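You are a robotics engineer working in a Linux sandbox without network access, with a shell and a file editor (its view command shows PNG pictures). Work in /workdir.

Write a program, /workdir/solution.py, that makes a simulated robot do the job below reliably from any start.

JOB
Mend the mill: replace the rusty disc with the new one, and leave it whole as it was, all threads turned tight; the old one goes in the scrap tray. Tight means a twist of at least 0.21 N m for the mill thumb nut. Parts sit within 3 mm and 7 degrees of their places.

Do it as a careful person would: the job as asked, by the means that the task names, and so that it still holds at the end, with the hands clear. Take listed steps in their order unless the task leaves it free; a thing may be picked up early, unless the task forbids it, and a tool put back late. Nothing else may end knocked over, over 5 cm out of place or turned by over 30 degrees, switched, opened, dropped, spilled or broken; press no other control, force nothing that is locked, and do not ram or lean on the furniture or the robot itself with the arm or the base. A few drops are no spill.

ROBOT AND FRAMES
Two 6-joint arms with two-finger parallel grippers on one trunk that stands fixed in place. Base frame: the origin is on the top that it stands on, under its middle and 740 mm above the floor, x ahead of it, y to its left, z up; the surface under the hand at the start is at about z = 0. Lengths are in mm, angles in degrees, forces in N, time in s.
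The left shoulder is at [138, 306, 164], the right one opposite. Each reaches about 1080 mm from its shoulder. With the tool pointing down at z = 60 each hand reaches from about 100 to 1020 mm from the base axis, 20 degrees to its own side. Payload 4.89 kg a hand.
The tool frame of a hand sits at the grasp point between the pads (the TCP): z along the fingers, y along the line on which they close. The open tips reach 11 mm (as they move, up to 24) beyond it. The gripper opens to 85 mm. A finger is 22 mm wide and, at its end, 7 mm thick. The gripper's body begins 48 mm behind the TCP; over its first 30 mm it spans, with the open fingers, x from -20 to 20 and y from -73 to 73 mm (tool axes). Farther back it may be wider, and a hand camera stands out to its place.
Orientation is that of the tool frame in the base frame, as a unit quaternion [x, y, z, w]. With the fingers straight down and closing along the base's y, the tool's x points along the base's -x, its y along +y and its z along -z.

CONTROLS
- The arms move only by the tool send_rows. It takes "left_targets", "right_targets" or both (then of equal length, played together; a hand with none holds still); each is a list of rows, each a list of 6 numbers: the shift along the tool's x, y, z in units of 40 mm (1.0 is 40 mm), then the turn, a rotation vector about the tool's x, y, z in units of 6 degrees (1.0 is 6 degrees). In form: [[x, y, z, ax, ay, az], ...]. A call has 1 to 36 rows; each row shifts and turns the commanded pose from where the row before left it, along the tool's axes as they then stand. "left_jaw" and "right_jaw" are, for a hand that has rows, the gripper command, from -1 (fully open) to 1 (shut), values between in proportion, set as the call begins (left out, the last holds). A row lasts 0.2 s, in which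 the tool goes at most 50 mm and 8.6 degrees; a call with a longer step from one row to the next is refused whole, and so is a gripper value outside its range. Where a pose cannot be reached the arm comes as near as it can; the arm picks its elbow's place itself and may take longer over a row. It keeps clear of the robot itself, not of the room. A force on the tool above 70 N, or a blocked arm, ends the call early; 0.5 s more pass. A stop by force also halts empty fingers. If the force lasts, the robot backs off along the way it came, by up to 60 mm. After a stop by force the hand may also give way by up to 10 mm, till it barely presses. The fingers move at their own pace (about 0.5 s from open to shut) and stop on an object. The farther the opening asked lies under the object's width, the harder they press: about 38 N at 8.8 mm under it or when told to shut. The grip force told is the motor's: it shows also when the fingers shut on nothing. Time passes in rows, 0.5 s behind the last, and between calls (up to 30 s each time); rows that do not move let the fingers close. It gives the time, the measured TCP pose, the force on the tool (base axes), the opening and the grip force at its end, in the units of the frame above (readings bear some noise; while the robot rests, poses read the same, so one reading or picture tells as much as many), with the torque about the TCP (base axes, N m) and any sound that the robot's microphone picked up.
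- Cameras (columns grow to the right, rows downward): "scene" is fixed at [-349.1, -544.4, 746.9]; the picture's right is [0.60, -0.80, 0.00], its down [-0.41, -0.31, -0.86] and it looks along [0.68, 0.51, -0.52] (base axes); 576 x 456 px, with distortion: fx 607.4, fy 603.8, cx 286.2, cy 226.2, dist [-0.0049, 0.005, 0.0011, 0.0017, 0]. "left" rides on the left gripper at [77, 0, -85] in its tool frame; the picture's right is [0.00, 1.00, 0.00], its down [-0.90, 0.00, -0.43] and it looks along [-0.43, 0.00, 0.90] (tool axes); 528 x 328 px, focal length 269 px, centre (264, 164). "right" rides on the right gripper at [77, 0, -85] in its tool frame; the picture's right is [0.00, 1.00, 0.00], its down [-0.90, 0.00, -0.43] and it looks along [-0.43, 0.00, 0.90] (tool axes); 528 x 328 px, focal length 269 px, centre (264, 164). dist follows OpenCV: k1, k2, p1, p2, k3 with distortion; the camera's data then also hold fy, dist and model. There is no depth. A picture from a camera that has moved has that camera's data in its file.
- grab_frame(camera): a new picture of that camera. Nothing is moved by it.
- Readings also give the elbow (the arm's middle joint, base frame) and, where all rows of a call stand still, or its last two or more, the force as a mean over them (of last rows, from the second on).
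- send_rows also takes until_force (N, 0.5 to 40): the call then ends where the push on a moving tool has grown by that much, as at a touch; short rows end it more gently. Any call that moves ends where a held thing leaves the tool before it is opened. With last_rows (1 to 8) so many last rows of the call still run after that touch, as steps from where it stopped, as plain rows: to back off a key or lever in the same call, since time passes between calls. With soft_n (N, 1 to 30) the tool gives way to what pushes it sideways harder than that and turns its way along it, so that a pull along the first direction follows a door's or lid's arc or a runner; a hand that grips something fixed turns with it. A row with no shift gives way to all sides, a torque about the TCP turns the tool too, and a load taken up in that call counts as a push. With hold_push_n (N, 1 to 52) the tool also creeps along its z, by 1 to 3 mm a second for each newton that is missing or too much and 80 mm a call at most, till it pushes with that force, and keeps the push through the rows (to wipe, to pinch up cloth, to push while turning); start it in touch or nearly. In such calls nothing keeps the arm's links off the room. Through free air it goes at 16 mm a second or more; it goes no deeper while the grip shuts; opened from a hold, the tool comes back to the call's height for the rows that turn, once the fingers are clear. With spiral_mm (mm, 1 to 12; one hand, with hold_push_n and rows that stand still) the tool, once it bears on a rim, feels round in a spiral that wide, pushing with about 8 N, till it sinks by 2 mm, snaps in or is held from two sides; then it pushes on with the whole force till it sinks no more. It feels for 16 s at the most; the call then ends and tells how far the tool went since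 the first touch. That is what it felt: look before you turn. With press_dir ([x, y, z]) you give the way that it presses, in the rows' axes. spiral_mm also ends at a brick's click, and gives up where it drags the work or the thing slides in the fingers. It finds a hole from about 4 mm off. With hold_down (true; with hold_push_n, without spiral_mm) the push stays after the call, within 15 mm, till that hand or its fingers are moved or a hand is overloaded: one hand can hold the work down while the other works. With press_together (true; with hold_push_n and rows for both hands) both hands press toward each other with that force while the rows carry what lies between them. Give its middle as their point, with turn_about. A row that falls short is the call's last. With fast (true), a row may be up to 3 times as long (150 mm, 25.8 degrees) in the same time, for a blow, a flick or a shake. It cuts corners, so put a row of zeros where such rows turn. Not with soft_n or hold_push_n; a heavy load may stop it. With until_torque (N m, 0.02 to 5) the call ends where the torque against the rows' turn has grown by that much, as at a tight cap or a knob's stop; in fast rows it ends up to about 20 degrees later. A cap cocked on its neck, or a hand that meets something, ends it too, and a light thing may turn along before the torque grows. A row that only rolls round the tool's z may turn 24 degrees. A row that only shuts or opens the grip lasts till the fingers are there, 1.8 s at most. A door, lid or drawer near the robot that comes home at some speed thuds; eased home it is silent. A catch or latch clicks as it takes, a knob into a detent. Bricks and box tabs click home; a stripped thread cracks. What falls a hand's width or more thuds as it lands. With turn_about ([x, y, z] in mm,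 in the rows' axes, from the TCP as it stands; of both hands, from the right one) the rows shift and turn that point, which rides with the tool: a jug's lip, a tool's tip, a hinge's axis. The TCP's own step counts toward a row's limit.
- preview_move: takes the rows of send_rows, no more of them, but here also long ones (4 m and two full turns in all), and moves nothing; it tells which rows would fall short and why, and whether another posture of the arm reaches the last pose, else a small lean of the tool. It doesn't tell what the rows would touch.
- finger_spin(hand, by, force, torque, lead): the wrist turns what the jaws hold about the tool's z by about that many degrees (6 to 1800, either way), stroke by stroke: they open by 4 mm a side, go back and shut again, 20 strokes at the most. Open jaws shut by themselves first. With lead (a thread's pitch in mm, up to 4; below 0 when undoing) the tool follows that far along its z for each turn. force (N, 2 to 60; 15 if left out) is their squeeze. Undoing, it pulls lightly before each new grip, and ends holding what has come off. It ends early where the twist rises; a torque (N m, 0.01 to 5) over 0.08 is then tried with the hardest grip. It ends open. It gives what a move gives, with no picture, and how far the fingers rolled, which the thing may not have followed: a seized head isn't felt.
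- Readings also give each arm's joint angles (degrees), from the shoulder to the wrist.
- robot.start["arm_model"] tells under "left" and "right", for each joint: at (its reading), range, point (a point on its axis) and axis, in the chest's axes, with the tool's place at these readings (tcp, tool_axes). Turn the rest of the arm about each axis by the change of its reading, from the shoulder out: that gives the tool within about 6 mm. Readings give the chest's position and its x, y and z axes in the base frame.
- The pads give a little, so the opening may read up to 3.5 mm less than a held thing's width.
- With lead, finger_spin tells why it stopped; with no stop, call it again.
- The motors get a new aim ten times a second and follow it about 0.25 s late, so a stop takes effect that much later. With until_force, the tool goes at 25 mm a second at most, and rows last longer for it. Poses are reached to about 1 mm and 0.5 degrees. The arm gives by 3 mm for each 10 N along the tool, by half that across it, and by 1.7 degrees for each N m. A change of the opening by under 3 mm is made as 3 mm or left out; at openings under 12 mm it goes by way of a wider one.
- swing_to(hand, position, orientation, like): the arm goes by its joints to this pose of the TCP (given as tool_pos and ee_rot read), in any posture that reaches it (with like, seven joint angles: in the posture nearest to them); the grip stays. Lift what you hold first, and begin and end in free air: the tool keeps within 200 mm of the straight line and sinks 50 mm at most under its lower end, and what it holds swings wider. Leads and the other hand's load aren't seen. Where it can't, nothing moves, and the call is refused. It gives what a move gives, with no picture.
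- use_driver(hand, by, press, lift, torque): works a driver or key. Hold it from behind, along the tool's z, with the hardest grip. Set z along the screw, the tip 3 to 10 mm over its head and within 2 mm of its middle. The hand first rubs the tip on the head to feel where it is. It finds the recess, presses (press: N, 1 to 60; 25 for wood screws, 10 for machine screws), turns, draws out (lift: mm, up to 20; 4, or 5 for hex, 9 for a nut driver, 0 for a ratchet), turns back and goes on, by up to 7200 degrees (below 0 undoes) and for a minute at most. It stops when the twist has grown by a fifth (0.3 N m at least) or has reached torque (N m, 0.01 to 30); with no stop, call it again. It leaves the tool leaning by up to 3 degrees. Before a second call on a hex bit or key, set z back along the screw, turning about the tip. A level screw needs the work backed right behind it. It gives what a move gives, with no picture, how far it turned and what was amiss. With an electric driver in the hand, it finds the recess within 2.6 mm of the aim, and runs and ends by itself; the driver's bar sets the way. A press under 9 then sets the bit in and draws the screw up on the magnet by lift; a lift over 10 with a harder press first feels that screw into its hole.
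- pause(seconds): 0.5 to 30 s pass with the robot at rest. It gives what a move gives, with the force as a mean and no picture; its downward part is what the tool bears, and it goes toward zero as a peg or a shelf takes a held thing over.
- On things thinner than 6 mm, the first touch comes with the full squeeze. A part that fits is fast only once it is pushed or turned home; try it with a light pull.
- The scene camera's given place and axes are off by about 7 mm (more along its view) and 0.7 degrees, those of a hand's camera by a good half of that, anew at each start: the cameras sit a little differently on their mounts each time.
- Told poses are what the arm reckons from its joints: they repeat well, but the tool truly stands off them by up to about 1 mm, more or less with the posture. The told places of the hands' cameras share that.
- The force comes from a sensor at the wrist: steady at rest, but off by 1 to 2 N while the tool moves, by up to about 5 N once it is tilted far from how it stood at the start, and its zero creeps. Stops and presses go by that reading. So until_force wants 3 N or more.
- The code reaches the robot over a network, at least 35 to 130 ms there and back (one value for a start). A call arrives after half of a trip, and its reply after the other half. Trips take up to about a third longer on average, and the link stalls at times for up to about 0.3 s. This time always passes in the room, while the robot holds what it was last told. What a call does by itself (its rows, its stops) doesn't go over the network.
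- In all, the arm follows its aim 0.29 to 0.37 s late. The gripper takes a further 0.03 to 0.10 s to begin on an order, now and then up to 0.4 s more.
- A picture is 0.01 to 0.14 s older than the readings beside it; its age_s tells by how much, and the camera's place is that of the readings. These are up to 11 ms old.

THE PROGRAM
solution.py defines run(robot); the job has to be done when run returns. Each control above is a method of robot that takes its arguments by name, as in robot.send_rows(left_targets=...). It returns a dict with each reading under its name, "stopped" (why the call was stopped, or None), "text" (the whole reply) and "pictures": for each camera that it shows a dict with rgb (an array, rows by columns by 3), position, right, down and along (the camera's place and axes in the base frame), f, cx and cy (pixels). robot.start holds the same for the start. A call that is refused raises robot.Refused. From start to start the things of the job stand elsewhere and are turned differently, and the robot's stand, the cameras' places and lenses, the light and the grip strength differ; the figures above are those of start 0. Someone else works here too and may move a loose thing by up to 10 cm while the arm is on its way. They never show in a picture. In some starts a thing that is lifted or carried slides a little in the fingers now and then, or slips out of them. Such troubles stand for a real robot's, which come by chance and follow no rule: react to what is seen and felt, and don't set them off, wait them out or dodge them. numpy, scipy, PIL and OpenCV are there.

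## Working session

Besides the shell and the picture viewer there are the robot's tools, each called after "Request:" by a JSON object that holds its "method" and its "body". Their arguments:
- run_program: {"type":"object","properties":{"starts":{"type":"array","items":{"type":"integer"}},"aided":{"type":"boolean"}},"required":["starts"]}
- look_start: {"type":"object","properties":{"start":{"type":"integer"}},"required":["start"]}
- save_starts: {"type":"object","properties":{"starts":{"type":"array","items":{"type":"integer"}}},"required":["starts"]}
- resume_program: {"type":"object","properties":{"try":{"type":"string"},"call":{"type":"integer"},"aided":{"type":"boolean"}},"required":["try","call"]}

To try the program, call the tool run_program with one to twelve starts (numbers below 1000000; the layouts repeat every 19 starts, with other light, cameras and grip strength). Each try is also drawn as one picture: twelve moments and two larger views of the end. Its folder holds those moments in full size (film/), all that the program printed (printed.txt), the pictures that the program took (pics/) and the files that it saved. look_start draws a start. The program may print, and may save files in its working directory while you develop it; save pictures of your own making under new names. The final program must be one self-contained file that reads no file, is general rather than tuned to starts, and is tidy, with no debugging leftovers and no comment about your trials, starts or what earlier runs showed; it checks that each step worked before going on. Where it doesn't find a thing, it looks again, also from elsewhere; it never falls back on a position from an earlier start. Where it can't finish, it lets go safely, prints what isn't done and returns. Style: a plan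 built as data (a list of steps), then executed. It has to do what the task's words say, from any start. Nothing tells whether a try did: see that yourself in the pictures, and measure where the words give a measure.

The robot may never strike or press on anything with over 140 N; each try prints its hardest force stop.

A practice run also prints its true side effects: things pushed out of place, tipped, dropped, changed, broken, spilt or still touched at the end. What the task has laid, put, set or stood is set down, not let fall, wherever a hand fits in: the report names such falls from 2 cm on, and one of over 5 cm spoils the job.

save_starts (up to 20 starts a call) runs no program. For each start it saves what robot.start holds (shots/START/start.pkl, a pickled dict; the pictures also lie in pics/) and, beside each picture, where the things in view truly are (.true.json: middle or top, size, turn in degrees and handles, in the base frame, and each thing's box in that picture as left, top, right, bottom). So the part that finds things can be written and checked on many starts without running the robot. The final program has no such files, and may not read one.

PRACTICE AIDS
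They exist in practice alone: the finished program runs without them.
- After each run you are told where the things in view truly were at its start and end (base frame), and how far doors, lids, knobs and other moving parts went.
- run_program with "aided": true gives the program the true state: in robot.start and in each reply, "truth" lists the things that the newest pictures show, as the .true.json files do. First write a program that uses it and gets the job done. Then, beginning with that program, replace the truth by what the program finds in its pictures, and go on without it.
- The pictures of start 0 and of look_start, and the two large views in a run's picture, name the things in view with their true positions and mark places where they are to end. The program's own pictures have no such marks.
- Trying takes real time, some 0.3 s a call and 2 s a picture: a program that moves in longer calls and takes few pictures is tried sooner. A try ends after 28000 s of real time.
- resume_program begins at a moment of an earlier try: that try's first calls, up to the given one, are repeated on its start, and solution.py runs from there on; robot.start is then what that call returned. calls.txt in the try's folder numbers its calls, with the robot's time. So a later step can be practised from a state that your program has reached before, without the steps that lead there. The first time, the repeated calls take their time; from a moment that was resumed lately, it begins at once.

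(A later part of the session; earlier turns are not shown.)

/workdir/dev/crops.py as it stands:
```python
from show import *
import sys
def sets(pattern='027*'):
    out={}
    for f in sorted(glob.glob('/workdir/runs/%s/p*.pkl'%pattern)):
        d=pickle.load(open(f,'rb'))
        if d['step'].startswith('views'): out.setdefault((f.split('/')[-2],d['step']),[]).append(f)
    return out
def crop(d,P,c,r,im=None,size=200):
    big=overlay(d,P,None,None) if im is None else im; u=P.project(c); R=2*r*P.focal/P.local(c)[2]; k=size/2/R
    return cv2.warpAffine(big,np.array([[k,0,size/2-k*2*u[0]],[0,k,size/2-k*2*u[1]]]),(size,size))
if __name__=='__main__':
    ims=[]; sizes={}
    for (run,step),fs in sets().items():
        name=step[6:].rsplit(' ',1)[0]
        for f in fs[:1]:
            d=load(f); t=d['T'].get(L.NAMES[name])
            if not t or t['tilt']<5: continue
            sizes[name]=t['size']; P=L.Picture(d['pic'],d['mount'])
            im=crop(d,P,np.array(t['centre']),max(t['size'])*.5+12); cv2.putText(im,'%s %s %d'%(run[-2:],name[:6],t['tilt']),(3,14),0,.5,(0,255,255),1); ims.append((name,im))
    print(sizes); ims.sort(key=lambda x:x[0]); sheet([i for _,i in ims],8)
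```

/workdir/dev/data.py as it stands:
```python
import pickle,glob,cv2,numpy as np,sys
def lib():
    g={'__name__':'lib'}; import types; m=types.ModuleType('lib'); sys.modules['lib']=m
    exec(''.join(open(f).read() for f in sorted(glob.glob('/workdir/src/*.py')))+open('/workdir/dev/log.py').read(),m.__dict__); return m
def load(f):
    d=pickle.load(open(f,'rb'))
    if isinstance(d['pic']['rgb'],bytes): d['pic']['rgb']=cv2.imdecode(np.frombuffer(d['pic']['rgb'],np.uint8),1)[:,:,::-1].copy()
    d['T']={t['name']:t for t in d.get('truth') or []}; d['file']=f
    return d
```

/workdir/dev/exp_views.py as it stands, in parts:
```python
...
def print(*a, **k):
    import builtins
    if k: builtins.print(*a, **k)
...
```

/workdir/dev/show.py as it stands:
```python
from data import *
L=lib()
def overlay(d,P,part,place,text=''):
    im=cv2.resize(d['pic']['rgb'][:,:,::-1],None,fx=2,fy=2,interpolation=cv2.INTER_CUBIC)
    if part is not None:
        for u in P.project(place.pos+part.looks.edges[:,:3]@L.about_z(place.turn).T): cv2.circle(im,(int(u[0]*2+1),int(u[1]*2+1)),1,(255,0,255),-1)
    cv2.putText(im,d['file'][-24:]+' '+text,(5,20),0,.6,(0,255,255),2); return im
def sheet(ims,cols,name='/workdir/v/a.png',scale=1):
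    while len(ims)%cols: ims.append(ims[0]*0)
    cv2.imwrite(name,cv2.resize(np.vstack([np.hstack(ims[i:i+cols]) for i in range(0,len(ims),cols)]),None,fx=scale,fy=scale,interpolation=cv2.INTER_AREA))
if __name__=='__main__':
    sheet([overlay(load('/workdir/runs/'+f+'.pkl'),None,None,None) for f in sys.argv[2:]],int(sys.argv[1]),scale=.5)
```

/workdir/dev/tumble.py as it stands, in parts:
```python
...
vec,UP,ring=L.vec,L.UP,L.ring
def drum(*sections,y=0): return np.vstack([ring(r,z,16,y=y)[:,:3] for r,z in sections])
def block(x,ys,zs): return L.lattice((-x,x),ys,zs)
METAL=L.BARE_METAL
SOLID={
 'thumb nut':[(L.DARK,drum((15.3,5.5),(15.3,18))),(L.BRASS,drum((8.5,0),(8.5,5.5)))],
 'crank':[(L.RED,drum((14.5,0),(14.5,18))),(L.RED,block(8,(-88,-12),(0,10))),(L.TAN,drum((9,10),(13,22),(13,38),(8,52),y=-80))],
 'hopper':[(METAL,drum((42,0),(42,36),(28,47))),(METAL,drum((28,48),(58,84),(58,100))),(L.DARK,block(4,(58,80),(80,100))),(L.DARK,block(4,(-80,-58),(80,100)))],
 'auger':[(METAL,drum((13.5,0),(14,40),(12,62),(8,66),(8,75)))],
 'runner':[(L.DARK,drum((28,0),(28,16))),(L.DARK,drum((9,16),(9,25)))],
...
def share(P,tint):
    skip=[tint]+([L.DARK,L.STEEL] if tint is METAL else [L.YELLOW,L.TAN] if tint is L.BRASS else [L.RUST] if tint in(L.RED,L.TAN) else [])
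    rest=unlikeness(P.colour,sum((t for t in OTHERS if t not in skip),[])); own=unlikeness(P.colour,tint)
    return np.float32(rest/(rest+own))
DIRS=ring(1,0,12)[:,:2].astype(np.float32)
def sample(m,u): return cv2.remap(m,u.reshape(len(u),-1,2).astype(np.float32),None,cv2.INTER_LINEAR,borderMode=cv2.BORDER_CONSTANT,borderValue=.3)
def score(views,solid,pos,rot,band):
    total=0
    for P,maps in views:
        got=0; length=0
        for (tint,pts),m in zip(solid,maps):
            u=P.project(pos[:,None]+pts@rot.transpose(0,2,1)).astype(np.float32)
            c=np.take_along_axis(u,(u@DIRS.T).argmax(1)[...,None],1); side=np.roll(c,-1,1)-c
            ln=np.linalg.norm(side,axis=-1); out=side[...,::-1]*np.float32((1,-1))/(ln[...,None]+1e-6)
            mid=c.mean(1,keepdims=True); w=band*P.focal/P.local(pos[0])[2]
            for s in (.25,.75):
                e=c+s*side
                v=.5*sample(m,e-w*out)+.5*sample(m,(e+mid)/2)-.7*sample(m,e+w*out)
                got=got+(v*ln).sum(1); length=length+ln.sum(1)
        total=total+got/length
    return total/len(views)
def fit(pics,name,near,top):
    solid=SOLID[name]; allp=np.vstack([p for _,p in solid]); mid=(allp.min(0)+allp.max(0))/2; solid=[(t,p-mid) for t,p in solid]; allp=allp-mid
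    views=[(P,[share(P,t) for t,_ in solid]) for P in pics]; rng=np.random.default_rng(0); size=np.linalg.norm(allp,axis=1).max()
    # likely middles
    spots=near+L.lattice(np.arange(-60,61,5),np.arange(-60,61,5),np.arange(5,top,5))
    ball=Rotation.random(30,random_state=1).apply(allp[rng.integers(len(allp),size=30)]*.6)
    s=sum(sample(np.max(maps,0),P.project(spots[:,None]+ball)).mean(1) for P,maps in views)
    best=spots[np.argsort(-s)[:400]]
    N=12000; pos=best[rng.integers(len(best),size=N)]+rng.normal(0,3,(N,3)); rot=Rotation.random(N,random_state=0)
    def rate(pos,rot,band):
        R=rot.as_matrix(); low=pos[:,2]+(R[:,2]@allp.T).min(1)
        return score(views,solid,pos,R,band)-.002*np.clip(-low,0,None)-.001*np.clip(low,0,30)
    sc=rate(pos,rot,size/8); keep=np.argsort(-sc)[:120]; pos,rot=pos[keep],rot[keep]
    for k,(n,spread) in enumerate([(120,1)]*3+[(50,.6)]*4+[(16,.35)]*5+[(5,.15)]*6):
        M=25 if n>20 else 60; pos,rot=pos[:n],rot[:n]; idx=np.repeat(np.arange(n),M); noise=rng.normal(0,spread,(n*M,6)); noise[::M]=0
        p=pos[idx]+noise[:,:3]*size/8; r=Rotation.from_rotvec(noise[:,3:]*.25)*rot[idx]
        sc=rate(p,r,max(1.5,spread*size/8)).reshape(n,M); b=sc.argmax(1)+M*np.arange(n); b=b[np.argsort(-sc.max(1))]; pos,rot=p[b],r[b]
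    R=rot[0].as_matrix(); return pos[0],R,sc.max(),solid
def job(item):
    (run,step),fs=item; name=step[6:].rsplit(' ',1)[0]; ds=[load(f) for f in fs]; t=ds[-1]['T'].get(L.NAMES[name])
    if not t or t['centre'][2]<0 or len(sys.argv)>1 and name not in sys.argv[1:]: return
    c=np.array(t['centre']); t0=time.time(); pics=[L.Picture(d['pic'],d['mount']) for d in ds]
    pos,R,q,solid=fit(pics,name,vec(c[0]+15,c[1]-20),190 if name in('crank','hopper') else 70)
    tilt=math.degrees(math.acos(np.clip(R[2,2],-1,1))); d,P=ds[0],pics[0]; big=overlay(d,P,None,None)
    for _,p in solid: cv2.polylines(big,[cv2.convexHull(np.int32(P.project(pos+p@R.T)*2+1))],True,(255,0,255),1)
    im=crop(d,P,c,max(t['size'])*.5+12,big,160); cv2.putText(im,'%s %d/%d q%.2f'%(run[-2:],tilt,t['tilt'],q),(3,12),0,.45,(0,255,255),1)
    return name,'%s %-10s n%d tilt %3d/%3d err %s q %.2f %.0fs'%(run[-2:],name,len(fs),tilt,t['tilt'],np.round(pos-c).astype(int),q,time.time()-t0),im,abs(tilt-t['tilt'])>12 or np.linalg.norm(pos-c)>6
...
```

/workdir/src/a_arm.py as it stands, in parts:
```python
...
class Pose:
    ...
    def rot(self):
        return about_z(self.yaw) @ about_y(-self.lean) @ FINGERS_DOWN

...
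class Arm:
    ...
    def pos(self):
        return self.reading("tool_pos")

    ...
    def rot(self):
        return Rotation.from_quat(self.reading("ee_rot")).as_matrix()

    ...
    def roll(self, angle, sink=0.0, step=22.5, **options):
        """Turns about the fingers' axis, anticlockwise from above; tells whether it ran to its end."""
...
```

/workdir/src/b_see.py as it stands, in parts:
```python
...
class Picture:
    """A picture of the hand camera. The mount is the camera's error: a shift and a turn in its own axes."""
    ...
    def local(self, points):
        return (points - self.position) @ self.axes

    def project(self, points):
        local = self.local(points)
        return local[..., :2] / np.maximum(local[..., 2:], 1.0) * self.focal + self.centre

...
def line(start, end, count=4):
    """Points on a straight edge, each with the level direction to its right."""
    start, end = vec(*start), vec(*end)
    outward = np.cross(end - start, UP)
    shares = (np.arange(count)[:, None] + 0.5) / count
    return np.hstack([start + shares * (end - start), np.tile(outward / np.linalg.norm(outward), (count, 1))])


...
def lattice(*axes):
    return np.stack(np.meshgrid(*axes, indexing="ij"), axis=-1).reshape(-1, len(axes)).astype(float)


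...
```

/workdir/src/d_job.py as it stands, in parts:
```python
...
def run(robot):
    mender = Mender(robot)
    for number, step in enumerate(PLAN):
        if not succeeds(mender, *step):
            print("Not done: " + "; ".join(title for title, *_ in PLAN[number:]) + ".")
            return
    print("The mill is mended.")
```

View /workdir/v/a.png

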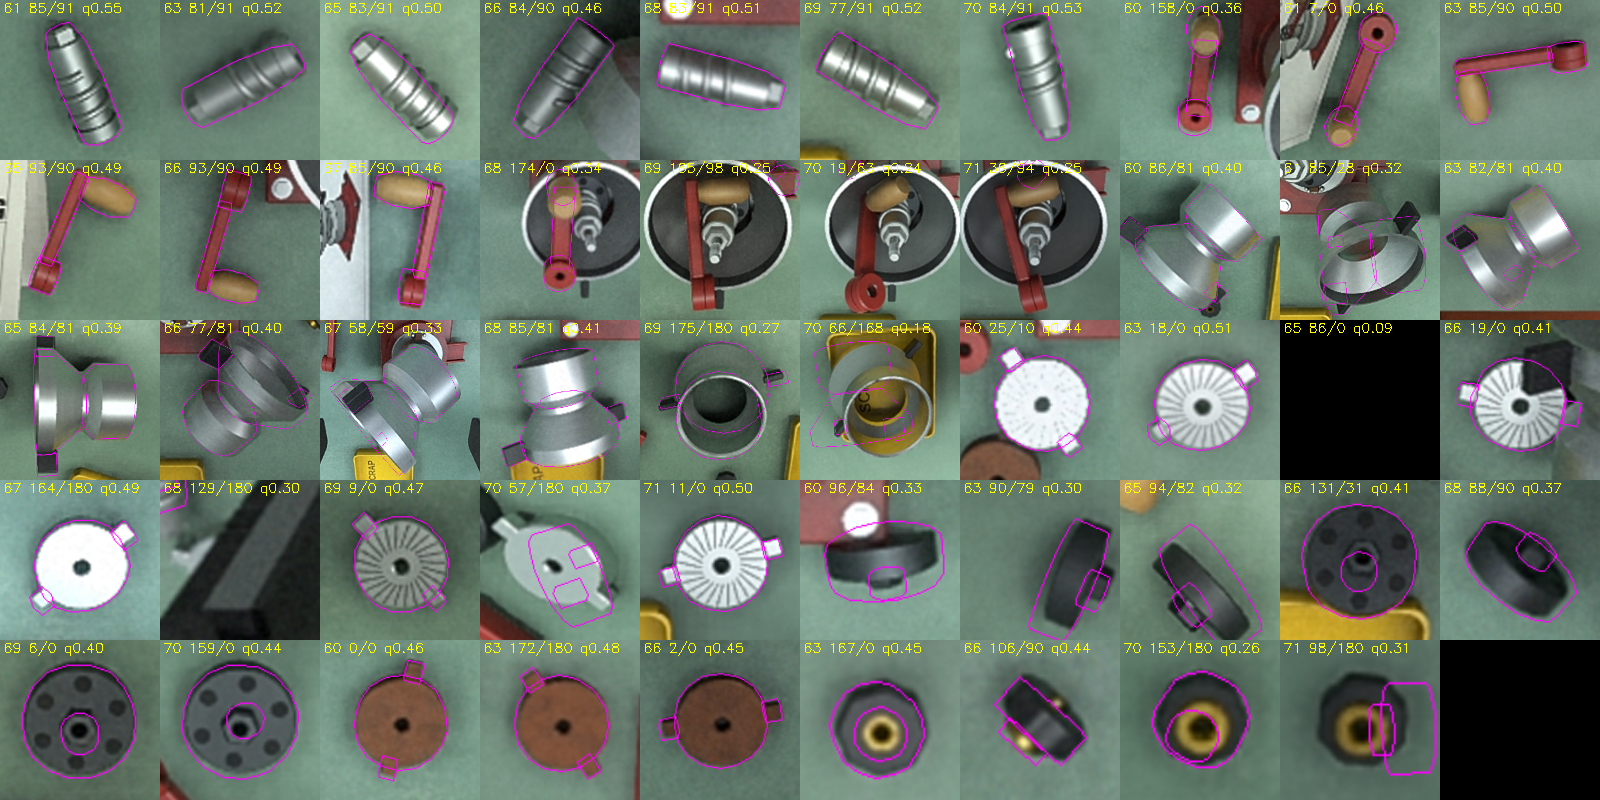

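```bash
cd /workdir/dev; python3 - <<'E'
s=open('tumble.py').read()
a=s.index('def score('); b=s.index('def job(')
s=s[:a]+'''def score(views,solid,pos,rot,band):
    total=0
    for P,maps in views:
        w=band*P.focal/P.local(pos)[:,2,None,None]
        us=[P.project(pos[:,None]+pts@rot.transpose(0,2,1)).astype(np.float32) for _,pts in solid]
        ext=[u@DIRS.T for u in us]; hs=[x.max(1,keepdims=True) for x in ext]
        got=0; length=0
        for k,(u,x,m) in enumerate(zip(us,ext,maps)):
            c=np.take_along_axis(u,x.argmax(1)[...,None],1); side=np.roll(c,-1,1)-c
            ln=np.linalg.norm(side,axis=-1); out=side[...,::-1]*np.float32((1,-1))/(ln[...,None]+1e-6)
            mid=c.mean(1,keepdims=True)
            for s in (.25,.75):
                e=c+s*side+GROW*out; free=ln*np.all([(e@DIRS.T>h).any(-1) for j,h in enumerate(hs) if j!=k]+[ln>0],axis=0)
                v=(1-MID)*sample(m,e-w*out)+MID*sample(m,(2*e+mid)/3)-sample(m,e+w*out)
                got=got+(v*free).sum(1); length=length+free.sum(1)
        total=total+got/length
    return total/len(views)
GROW=.7; MID=.3
def fit(pics,name,near,top):
    solid=SOLID[name]; allp=np.vstack([p for _,p in solid]); mid=(allp.min(0)+allp.max(0))/2; solid=[(t,p-mid) for t,p in solid]; allp=allp-mid
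    views=[(P,[share(P,t) for t,_ in solid]) for P in pics]; rng=np.random.default_rng(0); size=np.linalg.norm(allp,axis=1).max()
    key=solid[0][1]; kc=key.mean(0); kr=np.linalg.norm(key-kc,axis=1).max()
    spots=near+L.lattice(np.arange(-60,61,5),np.arange(-60,61,5),np.arange(5,top,5)); s=0
    for P,maps in views:
        def round_(r): return sample(maps[0],P.project(spots[:,None]+r*ring(1,0,12)[:,:3]@P.axes.T)).mean(1)
        s=s+round_(.3*kr)-round_(1.2*kr)
    best=spots[np.argsort(-s)[:100]]
    N=12000; rot=Rotation.random(N,random_state=0); pos=best[rng.integers(len(best),size=N)]+rng.normal(0,2,(N,3))-rot.apply(kc)
    def rate(pos,rot,band):
        R=rot.as_matrix(); low=pos[:,2]+(R[:,2]@allp.T).min(1)
        return score(views,solid,pos,R,band)-.004*np.minimum(np.abs(low),10)
    sc=rate(pos,rot,size/8); keep=np.argsort(-sc)[:120]; pos,rot=pos[keep],rot[keep]
    for k,(n,spread) in enumerate([(120,1)]*3+[(50,.6)]*4+[(16,.35)]*5+[(5,.15)]*6):
        M=25 if n>20 else 60; pos,rot=pos[:n],rot[:n]; idx=np.repeat(np.arange(n),M); noise=rng.normal(0,spread,(n*M,6)); noise[::M]=0
        p=pos[idx]+noise[:,:3]*size/8; r=Rotation.from_rotvec(noise[:,3:]*.25)*rot[idx]
        sc=rate(p,r,max(2,spread*size/8)).reshape(n,M); b=sc.argmax(1)+M*np.arange(n); b=b[np.argsort(-sc.max(1))]; pos,rot=p[b],r[b]
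    R=rot[0].as_matrix(); return pos[0],R,sc.max(),solid
'''+s[b:]
s=s.replace("[(L.RED,drum((14.5,0),(14.5,18))),(L.RED,block(8,(-88,-12),(0,10))),(L.TAN,drum((9,10),(13,22),(13,38),(8,52),y=-80))]","[(L.TAN,drum((9,10),(13,22),(13,38),(8,52),y=-80)),(L.RED,drum((14.5,0),(14.5,18))),(L.RED,block(8,(-88,-12),(0,10)))]")
s=s.replace("[(METAL,drum((42,0),(42,36),(28,47))),(METAL,drum((28,48),(58,84),(58,100))),","[(METAL,drum((28,48),(58,84),(58,100))),(METAL,drum((42,0),(42,36),(28,47))),")
s=s.replace("if not t or t['centre'][2]<0 or","if not t or t['centre'][2]<5 or (run[-2:],name) in(('65','new disc'),('68','new disc'),('70','new disc')) or")
open('tumble.py','w').write(s)
E
time python3 tumble.py
```

```text
66 auger      n3 tilt  92/ 90 err [-46  20  63] q 0.25 1s
69 auger      n3 tilt  79/ 91 err [1 2 7] q 0.38 1s
63 hopper     n3 tilt  76/ 81 err [ 1 -2 10] q 0.35 4s
65 hopper     n3 tilt  82/ 81 err [-1 -1  8] q 0.31 4s
66 hopper     n3 tilt  80/ 81 err [0 0 7] q 0.34 4s
67 hopper     n3 tilt 133/ 59 err [ 2 15  1] q 0.19 4s
69 hopper     n3 tilt 178/180 err [1 2 9] q 0.25 4s
70 hopper     n3 tilt 166/168 err [1 0 8] q 0.21 4s
60 new disc   n3 tilt  24/ 10 err [-1  0  5] q 0.45 2s
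63 new disc   n3 tilt  15/  0 err [-1  1  7] q 0.53 2s
66 new disc   n3 tilt 147/  0 err [ 2  0 14] q 0.35 2s
67 new disc   n3 tilt  19/180 err [0 1 8] q 0.48 2s
69 new disc   n3 tilt  15/  0 err [0 0 4] q 0.47 2s
71 new disc   n3 tilt  17/  0 err [0 1 7] q 0.47 2s
66 runner     n3 tilt 127/ 31 err [ 2  3 -1] q 0.37 2s
69 runner     n3 tilt  22/  0 err [1 0 7] q 0.40 2s
70 runner     n3 tilt  23/  0 err [ 1 -2  7] q 0.46 2s
63 rusty disc n3 tilt   9/180 err [0 0 6] q 0.45 2s
63 thumb nut  n3 tilt  19/  0 err [2 1 2] q 0.43 2s
66 thumb nut  n3 tilt 103/ 90 err [3 1 3] q 0.34 2s
70 thumb nut  n3 tilt  76/180 err [-1 -1  7] q 0.38 2s
71 thumb nut  n3 tilt 131/180 err [ 0 -1  6] q 0.35 2s
22 bad of 43
real	0m56.611s
user	1m45.012s
sys	0m3.179s
```

View /workdir/v/a.png

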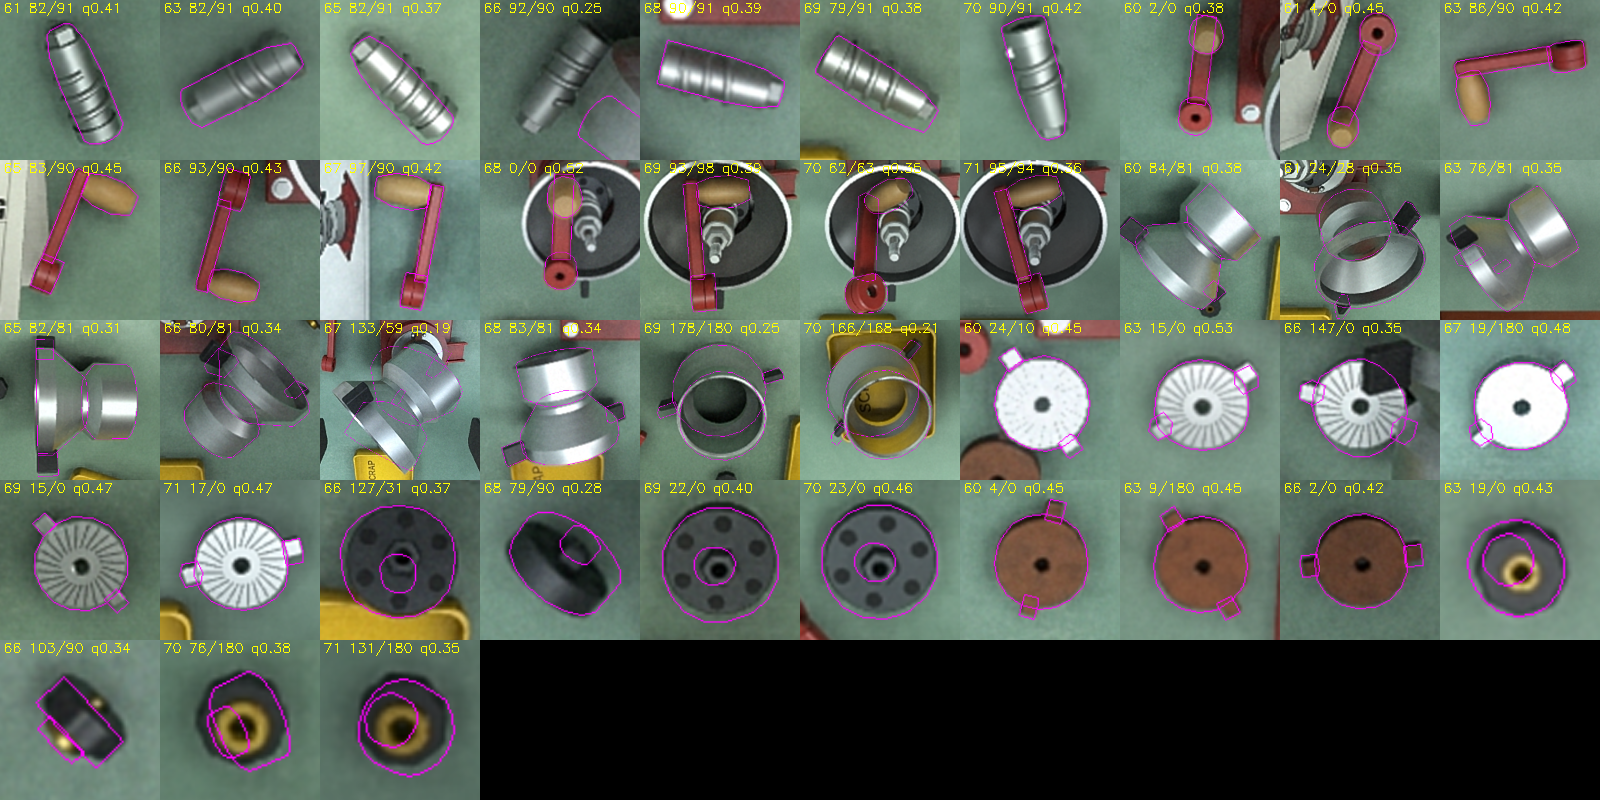

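```bash
cd /workdir/dev; cat > qs.py <<'E'
import sys,glob,re,numpy as np,collections
D=collections.defaultdict(list)
for f in sum((glob.glob('/workdir/runs/%s*/log.txt'%a) for a in sys.argv[1:]),[]):
    for l in open(f):
        m=re.search(r'LOCATE ([a-z ]+) q ([\d.]+) .* reach 150 .*err \[(.*?)\] \S+ tilt (\d+)$',l.strip())
        if m:
            e=np.array(m.group(3).split(),float); ok=np.hypot(*e[:2])<4 and abs(e[2])<6 and int(m.group(4))<5
            D[m.group(1),'true' if ok else 'tumbled' if int(m.group(4))>=5 else 'false'].append(float(m.group(2)))
for k in sorted(D):
    v=np.sort(D[k]); print(k,len(v),(v[:6].tolist(),np.median(v)) if k[1]=='true' else v[-6:].tolist())
E
python3 qs.py 020 022 023 024 025 026 027
```

```text
('auger', 'false') 41 [0.21, 0.21, 0.22, 0.22, 0.22, 0.24]
('auger', 'true') 66 ([0.32, 0.4, 0.42, 0.43, 0.44, 0.45], np.float64(0.51))
('auger', 'tumbled') 39 [0.2, 0.21, 0.22, 0.23, 0.24, 0.24]
('crank', 'true') 82 ([0.1, 0.23, 0.32, 0.44, 0.49, 0.51], np.float64(0.57))
('crank', 'tumbled') 100 [0.54, 0.54, 0.54, 0.54, 0.54, 0.54]
('hopper', 'true') 54 ([0.17, 0.4, 0.41, 0.41, 0.43, 0.43], np.float64(0.475))
('hopper', 'tumbled') 59 [0.08, 0.09, 0.09, 0.09, 0.1, 0.1]
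('new disc', 'false') 10 [0.16, 0.16, 0.18, 0.18, 0.19, 0.2]
('new disc', 'true') 73 ([0.32, 0.33, 0.39, 0.4, 0.41, 0.42], np.float64(0.55))
('runner', 'false') 1 [0.1]
('runner', 'true') 56 ([0.3, 0.45, 0.45, 0.45, 0.46, 0.46], np.float64(0.49))
('runner', 'tumbled') 6 [0.04, 0.08, 0.09, 0.09, 0.12, 0.12]
('rusty disc', 'true') 18 ([0.43, 0.45, 0.51, 0.51, 0.51, 0.51], np.float64(0.53))
('scrap tray', 'true') 59 ([0.51, 0.51, 0.51, 0.52, 0.53, 0.53], np.float64(0.55))
('thumb nut', 'false') 25 [0.05, 0.05, 0.05, 0.05, 0.06, 0.06]
('thumb nut', 'true') 110 ([0.17, 0.33, 0.44, 0.44, 0.45, 0.46], np.float64(0.56))
('thumb nut', 'tumbled') 63 [0.18, 0.18, 0.19, 0.19, 0.19, 0.19]
```

```bash
cd /workdir/runs; grep -E "LOCATE crank q 0.(3|4|5).*reach 150.* tilt ([5-9]|[0-9][0-9]+)$" 02[0-7]*/log.txt | awk -F: '{print $1, $2}' | cut -c1-150 | awk '!s[$1]++'; grep -E "LOCATE (crank|hopper|thumb nut) q 0.[12].*reach 150.*err \[ ?-?[0-3]\.[0-9]? +-?[0-3]\.[0-9]? .* tilt 0$" 02[0-7]*/log.txt | cut -c1-170
```

```text
020_start22/log.txt    # LOCATE crank q 0.54 at [ 388.7 -273.8] 229 reach 150 known 272.2 -131.1 err [-1.8  1.8  1. ] -0.9 tilt 13
024_start39/log.txt    # LOCATE crank q 0.33 at [516.7 378.5] 310 reach 150 known 76.4 -49.7 err [  7.6 -24.6   3. ] -4.9 tilt 90
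024_start40/log.txt    # LOCATE crank q 0.35 at [502.7 198.2] 19 reach 150 known 90.2 18.8 err [-21.  -14.2   3. ] 4.2 tilt 90
024_start43/log.txt    # LOCATE crank q 0.42 at [587.4 368.2] 50 reach 150 known 91.2 49.5 err [ -9.4 -12.1   3. ] -4.5 tilt 90
020_start26/log.txt:   # LOCATE thumb nut q 0.17 at [584.9 331.5] 24 reach 150 known 82.9 -21.3 err [-1.1 -0.5  0. ] -21.0 tilt 0
025_start62/log.txt:   # LOCATE hopper q 0.17 at [602.6 632.6] 11 reach 150 known 140.5 11.3 err [1.6 0.6 0. ] -1.0 tilt 0
025_start64/log.txt:   # LOCATE crank q 0.10 at [530.6 104.2] 266 reach 150 known 85.9 -93.1 err [-1.   0.5  0. ] -92.8 tilt 0
025_start71/log.txt:   # LOCATE crank q 0.23 at [500.3 241.5] 22 reach 150 known 76.3 21.2 err [-0.8 -0.4  0. ] -0.5 tilt 0
```

```bash
cd /workdir/dev; cat > millmap.py <<'E'
from show import *
ims=[]
for f,z in (('026_start68/p021',8),('026_start68/p021',45),('026_start67/p025',8)):
    d=load('/workdir/runs/%s.pkl'%f); P=L.Picture(d['pic'],d['mount']); m=d['mill'][0]
    g=np.arange(-130,130,.5); X,Y=np.meshgrid(g,-g); pts=np.dstack([X+m[0],Y+m[1],X*0+z])
    im=cv2.remap(d['pic']['rgb'][:,:,::-1].copy(),P.project(pts).astype(np.float32),None,cv2.INTER_CUBIC)
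    for k in range(-120,121,20):
        cv2.line(im,(260+2*k,0),(260+2*k,519),(255,255,0) if k==0 else (90,90,0),1); cv2.line(im,(0,260+2*k),(519,260+2*k),(255,255,0) if k==0 else (90,90,0),1)
    ims.append(im)
sheet(ims,3)
E
python3 millmap.py
```

```text
(no output)
```

View /workdir/v/a.png

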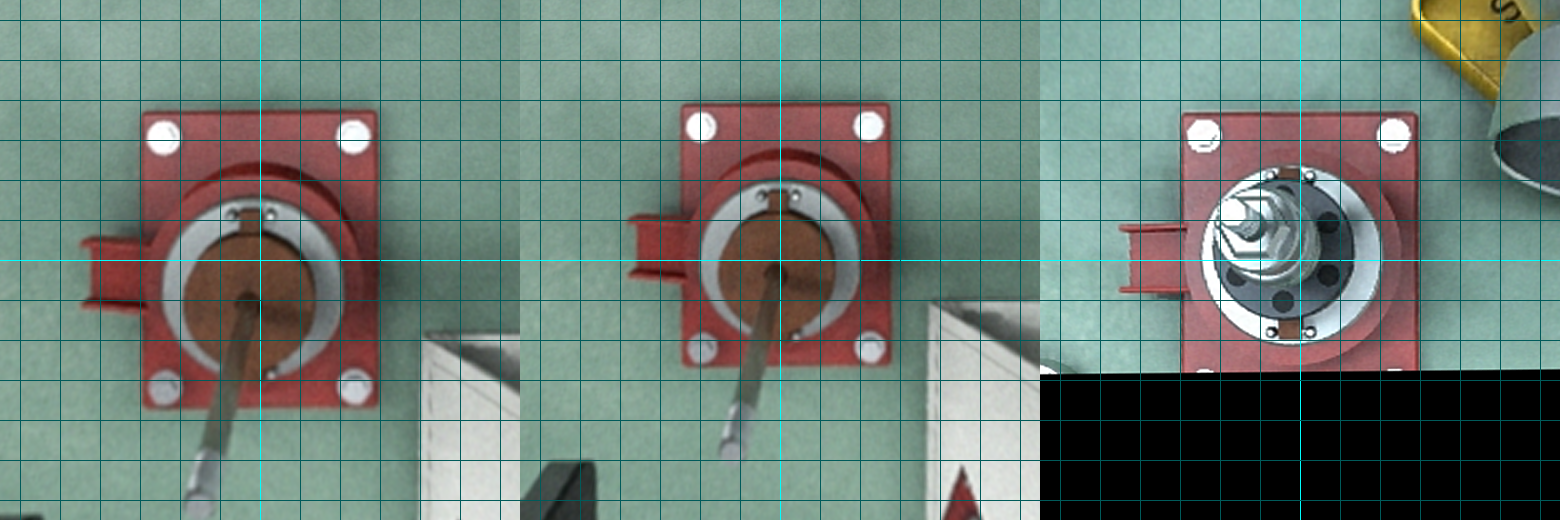

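```bash
cd /workdir && wc -l src/*.py dev/*.py && cat src/a_arm.py
```

```text
   239 src/a_arm.py
   290 src/b_see.py
   224 src/c_parts.py
   548 src/d_job.py
    14 dev/aid.py
    14 dev/cal.py
     6 dev/chk.py
    17 dev/col.py
    25 dev/comp.py
    21 dev/crops.py
     9 dev/data.py
    16 dev/e1.py
    44 dev/e10.py
    32 dev/e11.py
    20 dev/e12.py
    29 dev/e13.py
    23 dev/e14.py
    22 dev/e2.py
    23 dev/e3.py
    11 dev/e4.py
    32 dev/e5.py
    29 dev/e6.py
    40 dev/e7.py
    32 dev/e8.py
    13 dev/e9.py
     7 dev/ed.py
    52 dev/exp_drop.py
    40 dev/exp_fall.py
    43 dev/exp_job.py
    37 dev/exp_views.py
    13 dev/fallen.py
    23 dev/forms.py
     9 dev/hue.py
    36 dev/kin.py
    26 dev/loc.py
    81 dev/log.py
    13 dev/maps.py
    10 dev/millmap.py
    11 dev/mont.py
    26 dev/p1.py
    10 dev/qs.py
    17 dev/rect.py
    14 dev/res.py
    12 dev/show.py
    24 dev/sl.py
    10 dev/slips.py
    31 dev/spots.py
    22 dev/tints.py
     5 dev/tr.py
    76 dev/tumble.py
    21 dev/turn.py
    13 dev/wall.py
    65 dev/xlib.py
    16 dev/zoom.py
  2536 total
"""Mend the corn mill: swap its rusty disc for the new one and build it up again.

The left arm does the work and sees with its hand camera; the right arm keeps out of the way.
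Lengths are in mm, angles in degrees, forces in N, all in the base frame unless said otherwise.
"""
import math
from collections import Counter
from copy import copy
from dataclasses import dataclass, replace
from itertools import islice

import cv2
import numpy as np
from scipy.optimize import least_squares
from scipy.spatial.transform import Rotation

UP = np.array([0.0, 0.0, 1.0])
FINGERS_DOWN = np.diag([-1.0, 1.0, -1.0])
STRIDE = 35    # of a row through free air


class Trouble(Exception):
    """A step did not work out."""


def vec(x, y, z=0.0):
    return np.array([x, y, z], float)


def apart(one, other):
    """The level distance between points."""
    return np.linalg.norm((one - other)[..., :2], axis=-1)


def about_z(angle):
    return Rotation.from_euler("z", angle, degrees=True).as_matrix()


def about_y(angle):
    return Rotation.from_euler("y", angle, degrees=True).as_matrix()


def nearest(angle, to, period):
    """The angle that equals `angle` up to whole periods and lies nearest to `to`."""
    return angle + period * round((to - angle) / period)


# ---------------------------------------------------------------- moving

@dataclass(frozen=True)
class Pose:
    """A hand pose: fingers down, leant towards the camera's side, then turned about the vertical."""
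    pos: np.ndarray
    yaw: float = 0.0
    lean: float = 0.0

    @staticmethod
    def of(pos, rot):
        yaw = math.degrees(math.atan2(-rot[0, 1], rot[1, 1]))
        fingers = about_z(-yaw) @ rot[:, 2]
        return Pose(pos, yaw, math.degrees(math.atan2(fingers[0], -fingers[2])))

    @property
    def rot(self):
        return about_z(self.yaw) @ about_y(-self.lean) @ FINGERS_DOWN

    def raised(self, by):
        return replace(self, pos=self.pos + by * UP)

    def at_height(self, z):
        return self.raised(z - self.pos[2])


def spaced(poses, step):
    """Poses along the line from the first of these through the others, at most one step and 7 degrees apart."""
    marks = np.array([[*pose.pos, pose.yaw, pose.lean] for pose in poses])
    moves = np.diff(marks, axis=0)
    lengths = np.maximum(np.linalg.norm(moves[:, :3], axis=1) / step, np.linalg.norm(moves[:, 3:], axis=1) / 7)
    along = np.r_[0, np.cumsum(lengths)]
    stops = np.linspace(0, along[-1], max(1, math.ceil(along[-1])) + 1)[1:]
    rows = np.column_stack([np.interp(stops, along, column) for column in marks.T])
    return [Pose(row[:3], *row[3:]) for row in rows]


class Arm:
    """One arm. Rows count from the commanded pose, so that pose is tracked here as the aim."""
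    STILL = [0.0] * 6

    def __init__(self, robot, side):
        self.robot, self.side = robot, side
        self.reply = robot.start
        self.base = vec(*robot.start["arm_model"][side]["point"][0]) + robot.start["chest position"]
        self.least_width = 0    # fingers that close further have lost what they held
        self.trust_readings()

    def reading(self, name):
        return np.array(self.reply[f"{self.side}_{name}"], float)

    @property
    def pos(self):
        return self.reading("tool_pos")

    @property
    def rot(self):
        return Rotation.from_quat(self.reading("ee_rot")).as_matrix()

    @property
    def width(self):
        return float(self.reading("width"))

    @property
    def twist(self):
        return float(self.reading("torque")[2])

    @property
    def pose(self):
        """The pose as measured."""
        return Pose.of(self.pos, self.rot)

    @property
    def aim(self):
        """The pose as commanded."""
        return Pose.of(self.aim_pos, self.aim_rot)

    @property
    def wind(self):
        """How far the last joint stands from the middle of its range."""
        return float(self.reading("joint angles")[-1])

    def bearing(self, pos):
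        return math.degrees(math.atan2(pos[1] - self.base[1], pos[0] - self.base[0]))

    def balls(self, pose, opening=85):
        """Balls (middle, radius) round the fingertips, knuckles, camera, gripper body, wrist and forearm's end."""
        tip, rot = opening / 2 + 4, pose.rot
        hand = [(0, tip, 8, 14), (0, -tip, 8, 14), (0, 52, -60, 25), (0, -52, -60, 25),
                (77, 0, -85, 35), (0, 0, -120, 48)]
        wrist = pose.pos - 242 * rot[:, 2]
        heading = self.bearing(wrist) + math.degrees(math.asin(133 / max(apart(wrist, self.base), 133)))
        sideways = about_z(heading)[:, 1]
        back = np.cross(sideways, rot[:, 2])
        bend = wrist + 100 * back / np.linalg.norm(back)
        return ([(pose.pos + rot @ ball[:3], ball[3]) for ball in hand]
                + [(middle, 62) for middle in (wrist, bend, bend + 127 * sideways)])

    def trust_readings(self):
        self.aim_pos, self.aim_rot = self.pos, self.rot

    def send(self, rows, **options):
        """Plays rows; tells whether they ran to their end."""
        try:
            self.reply = self.robot.send_rows(**{f"{self.side}_targets": rows}, **options)
        except self.robot.Refused as refusal:
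            raise Trouble(f"a move was refused: {refusal}") from refusal
        if self.width < self.least_width:
            self.least_width = 0
            self.trust_readings()
            raise Trouble("the part slipped out of the fingers")
        return not self.reply["stopped"] and not any("out of reach" in key for key in self.reply)

    def way_to(self, target, step):
        """The poses on the straight way to the target, one for each row, turning so that the wrist unwinds."""
        start = self.aim
        unwound = start.yaw + self.bearing(target.pos) - self.bearing(start.pos) - self.wind
        return spaced([start, replace(target, yaw=nearest(target.yaw, unwound, 360))], step)

    def rows_along(self, way):
        rows, pos, rot = [], self.aim_pos, self.aim_rot
        for pose in way:
            turn = Rotation.from_matrix(rot.T @ pose.rot).as_rotvec(degrees=True)
            rows.append(np.r_[rot.T @ (pose.pos - pos) / 40, turn / 6].tolist())
            pos, rot = pose.pos, pose.rot
        return rows

    def follow(self, way, **options):
        """Follows the poses; tells whether it got to the last one."""
        for first in range(0, len(way), 36):
            piece = way[first:first + 36]
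            start, end = self.aim_pos, piece[-1]
            if not self.send(self.rows_along(piece), **options):
                self.trust_readings()
                line = end.pos - start
                if "until_force" in options and self.reply["stopped"] and line.any():
                    self.aim_pos = start + line * (self.pos - start).dot(line) / line.dot(line)
                    self.aim_rot = end.rot
                return False
            self.aim_pos, self.aim_rot = end.pos, end.rot
        return True

    def move(self, target):
        self.move_along(self.way_to(target, STRIDE))

    def move_along(self, way):
        """Goes through free air."""
        if not self.follow(way):
            raise Trouble(f"the {self.side} arm was stopped on its way")
        drift = Rotation.from_matrix(self.aim_rot.T @ self.rot).as_rotvec()
        self.aim_pos = self.aim_pos + 0.4 * (self.pos - self.aim_pos)
        self.aim_rot = self.aim_rot @ Rotation.from_rotvec(0.4 * drift).as_matrix()

    def settle(self, target):
        """Goes through free air, and corrects until the readings agree with the target."""
        self.move(target)
        for _ in range(2):
            if apart(self.pos, target.pos) > 0.55:
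                self.aim_pos = self.pos
                self.move(target)

    def feel(self, target, force, step=4):
        """Goes slowly towards the target; tells whether it met something first."""
        return not self.follow(self.way_to(target, step), until_force=force)

    def roll(self, angle, sink=0.0, step=22.5, **options):
        """Turns about the fingers' axis, anticlockwise from above; tells whether it ran to its end."""
        count = math.ceil(abs(angle) / step)
        done = self.send([[0, 0, sink / count / 40, 0, 0, -angle / count / 6]] * count, **options)
        if done:
            self.aim_pos = self.aim_pos + sink * self.aim_rot[:, 2]
            self.aim_rot = self.aim_rot @ about_z(-angle)
        else:
            self.trust_readings()
        return done

    def spiral(self, radius, force):
        """Feels round for the hole, pushing straight down."""
        self.send([self.STILL] * 3, hold_push_n=force, spiral_mm=radius, press_dir=(self.rot.T @ -UP).tolist())
        self.trust_readings()

    def jaws(self, opening):
        self.least_width = 0
        self.send([self.STILL] * 2, **{f"{self.side}_jaw": 1 - 2 * opening / 85})

    def can_follow(self, way):
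        """Whether the arm reaches all along the way."""
        try:
            reply = self.robot.preview_move(**{f"{self.side}_targets": self.rows_along(way[1:-1:3] + way[-1:])})
        except self.robot.Refused:
            return False
        return "every row is in reach" in reply["text"]
```

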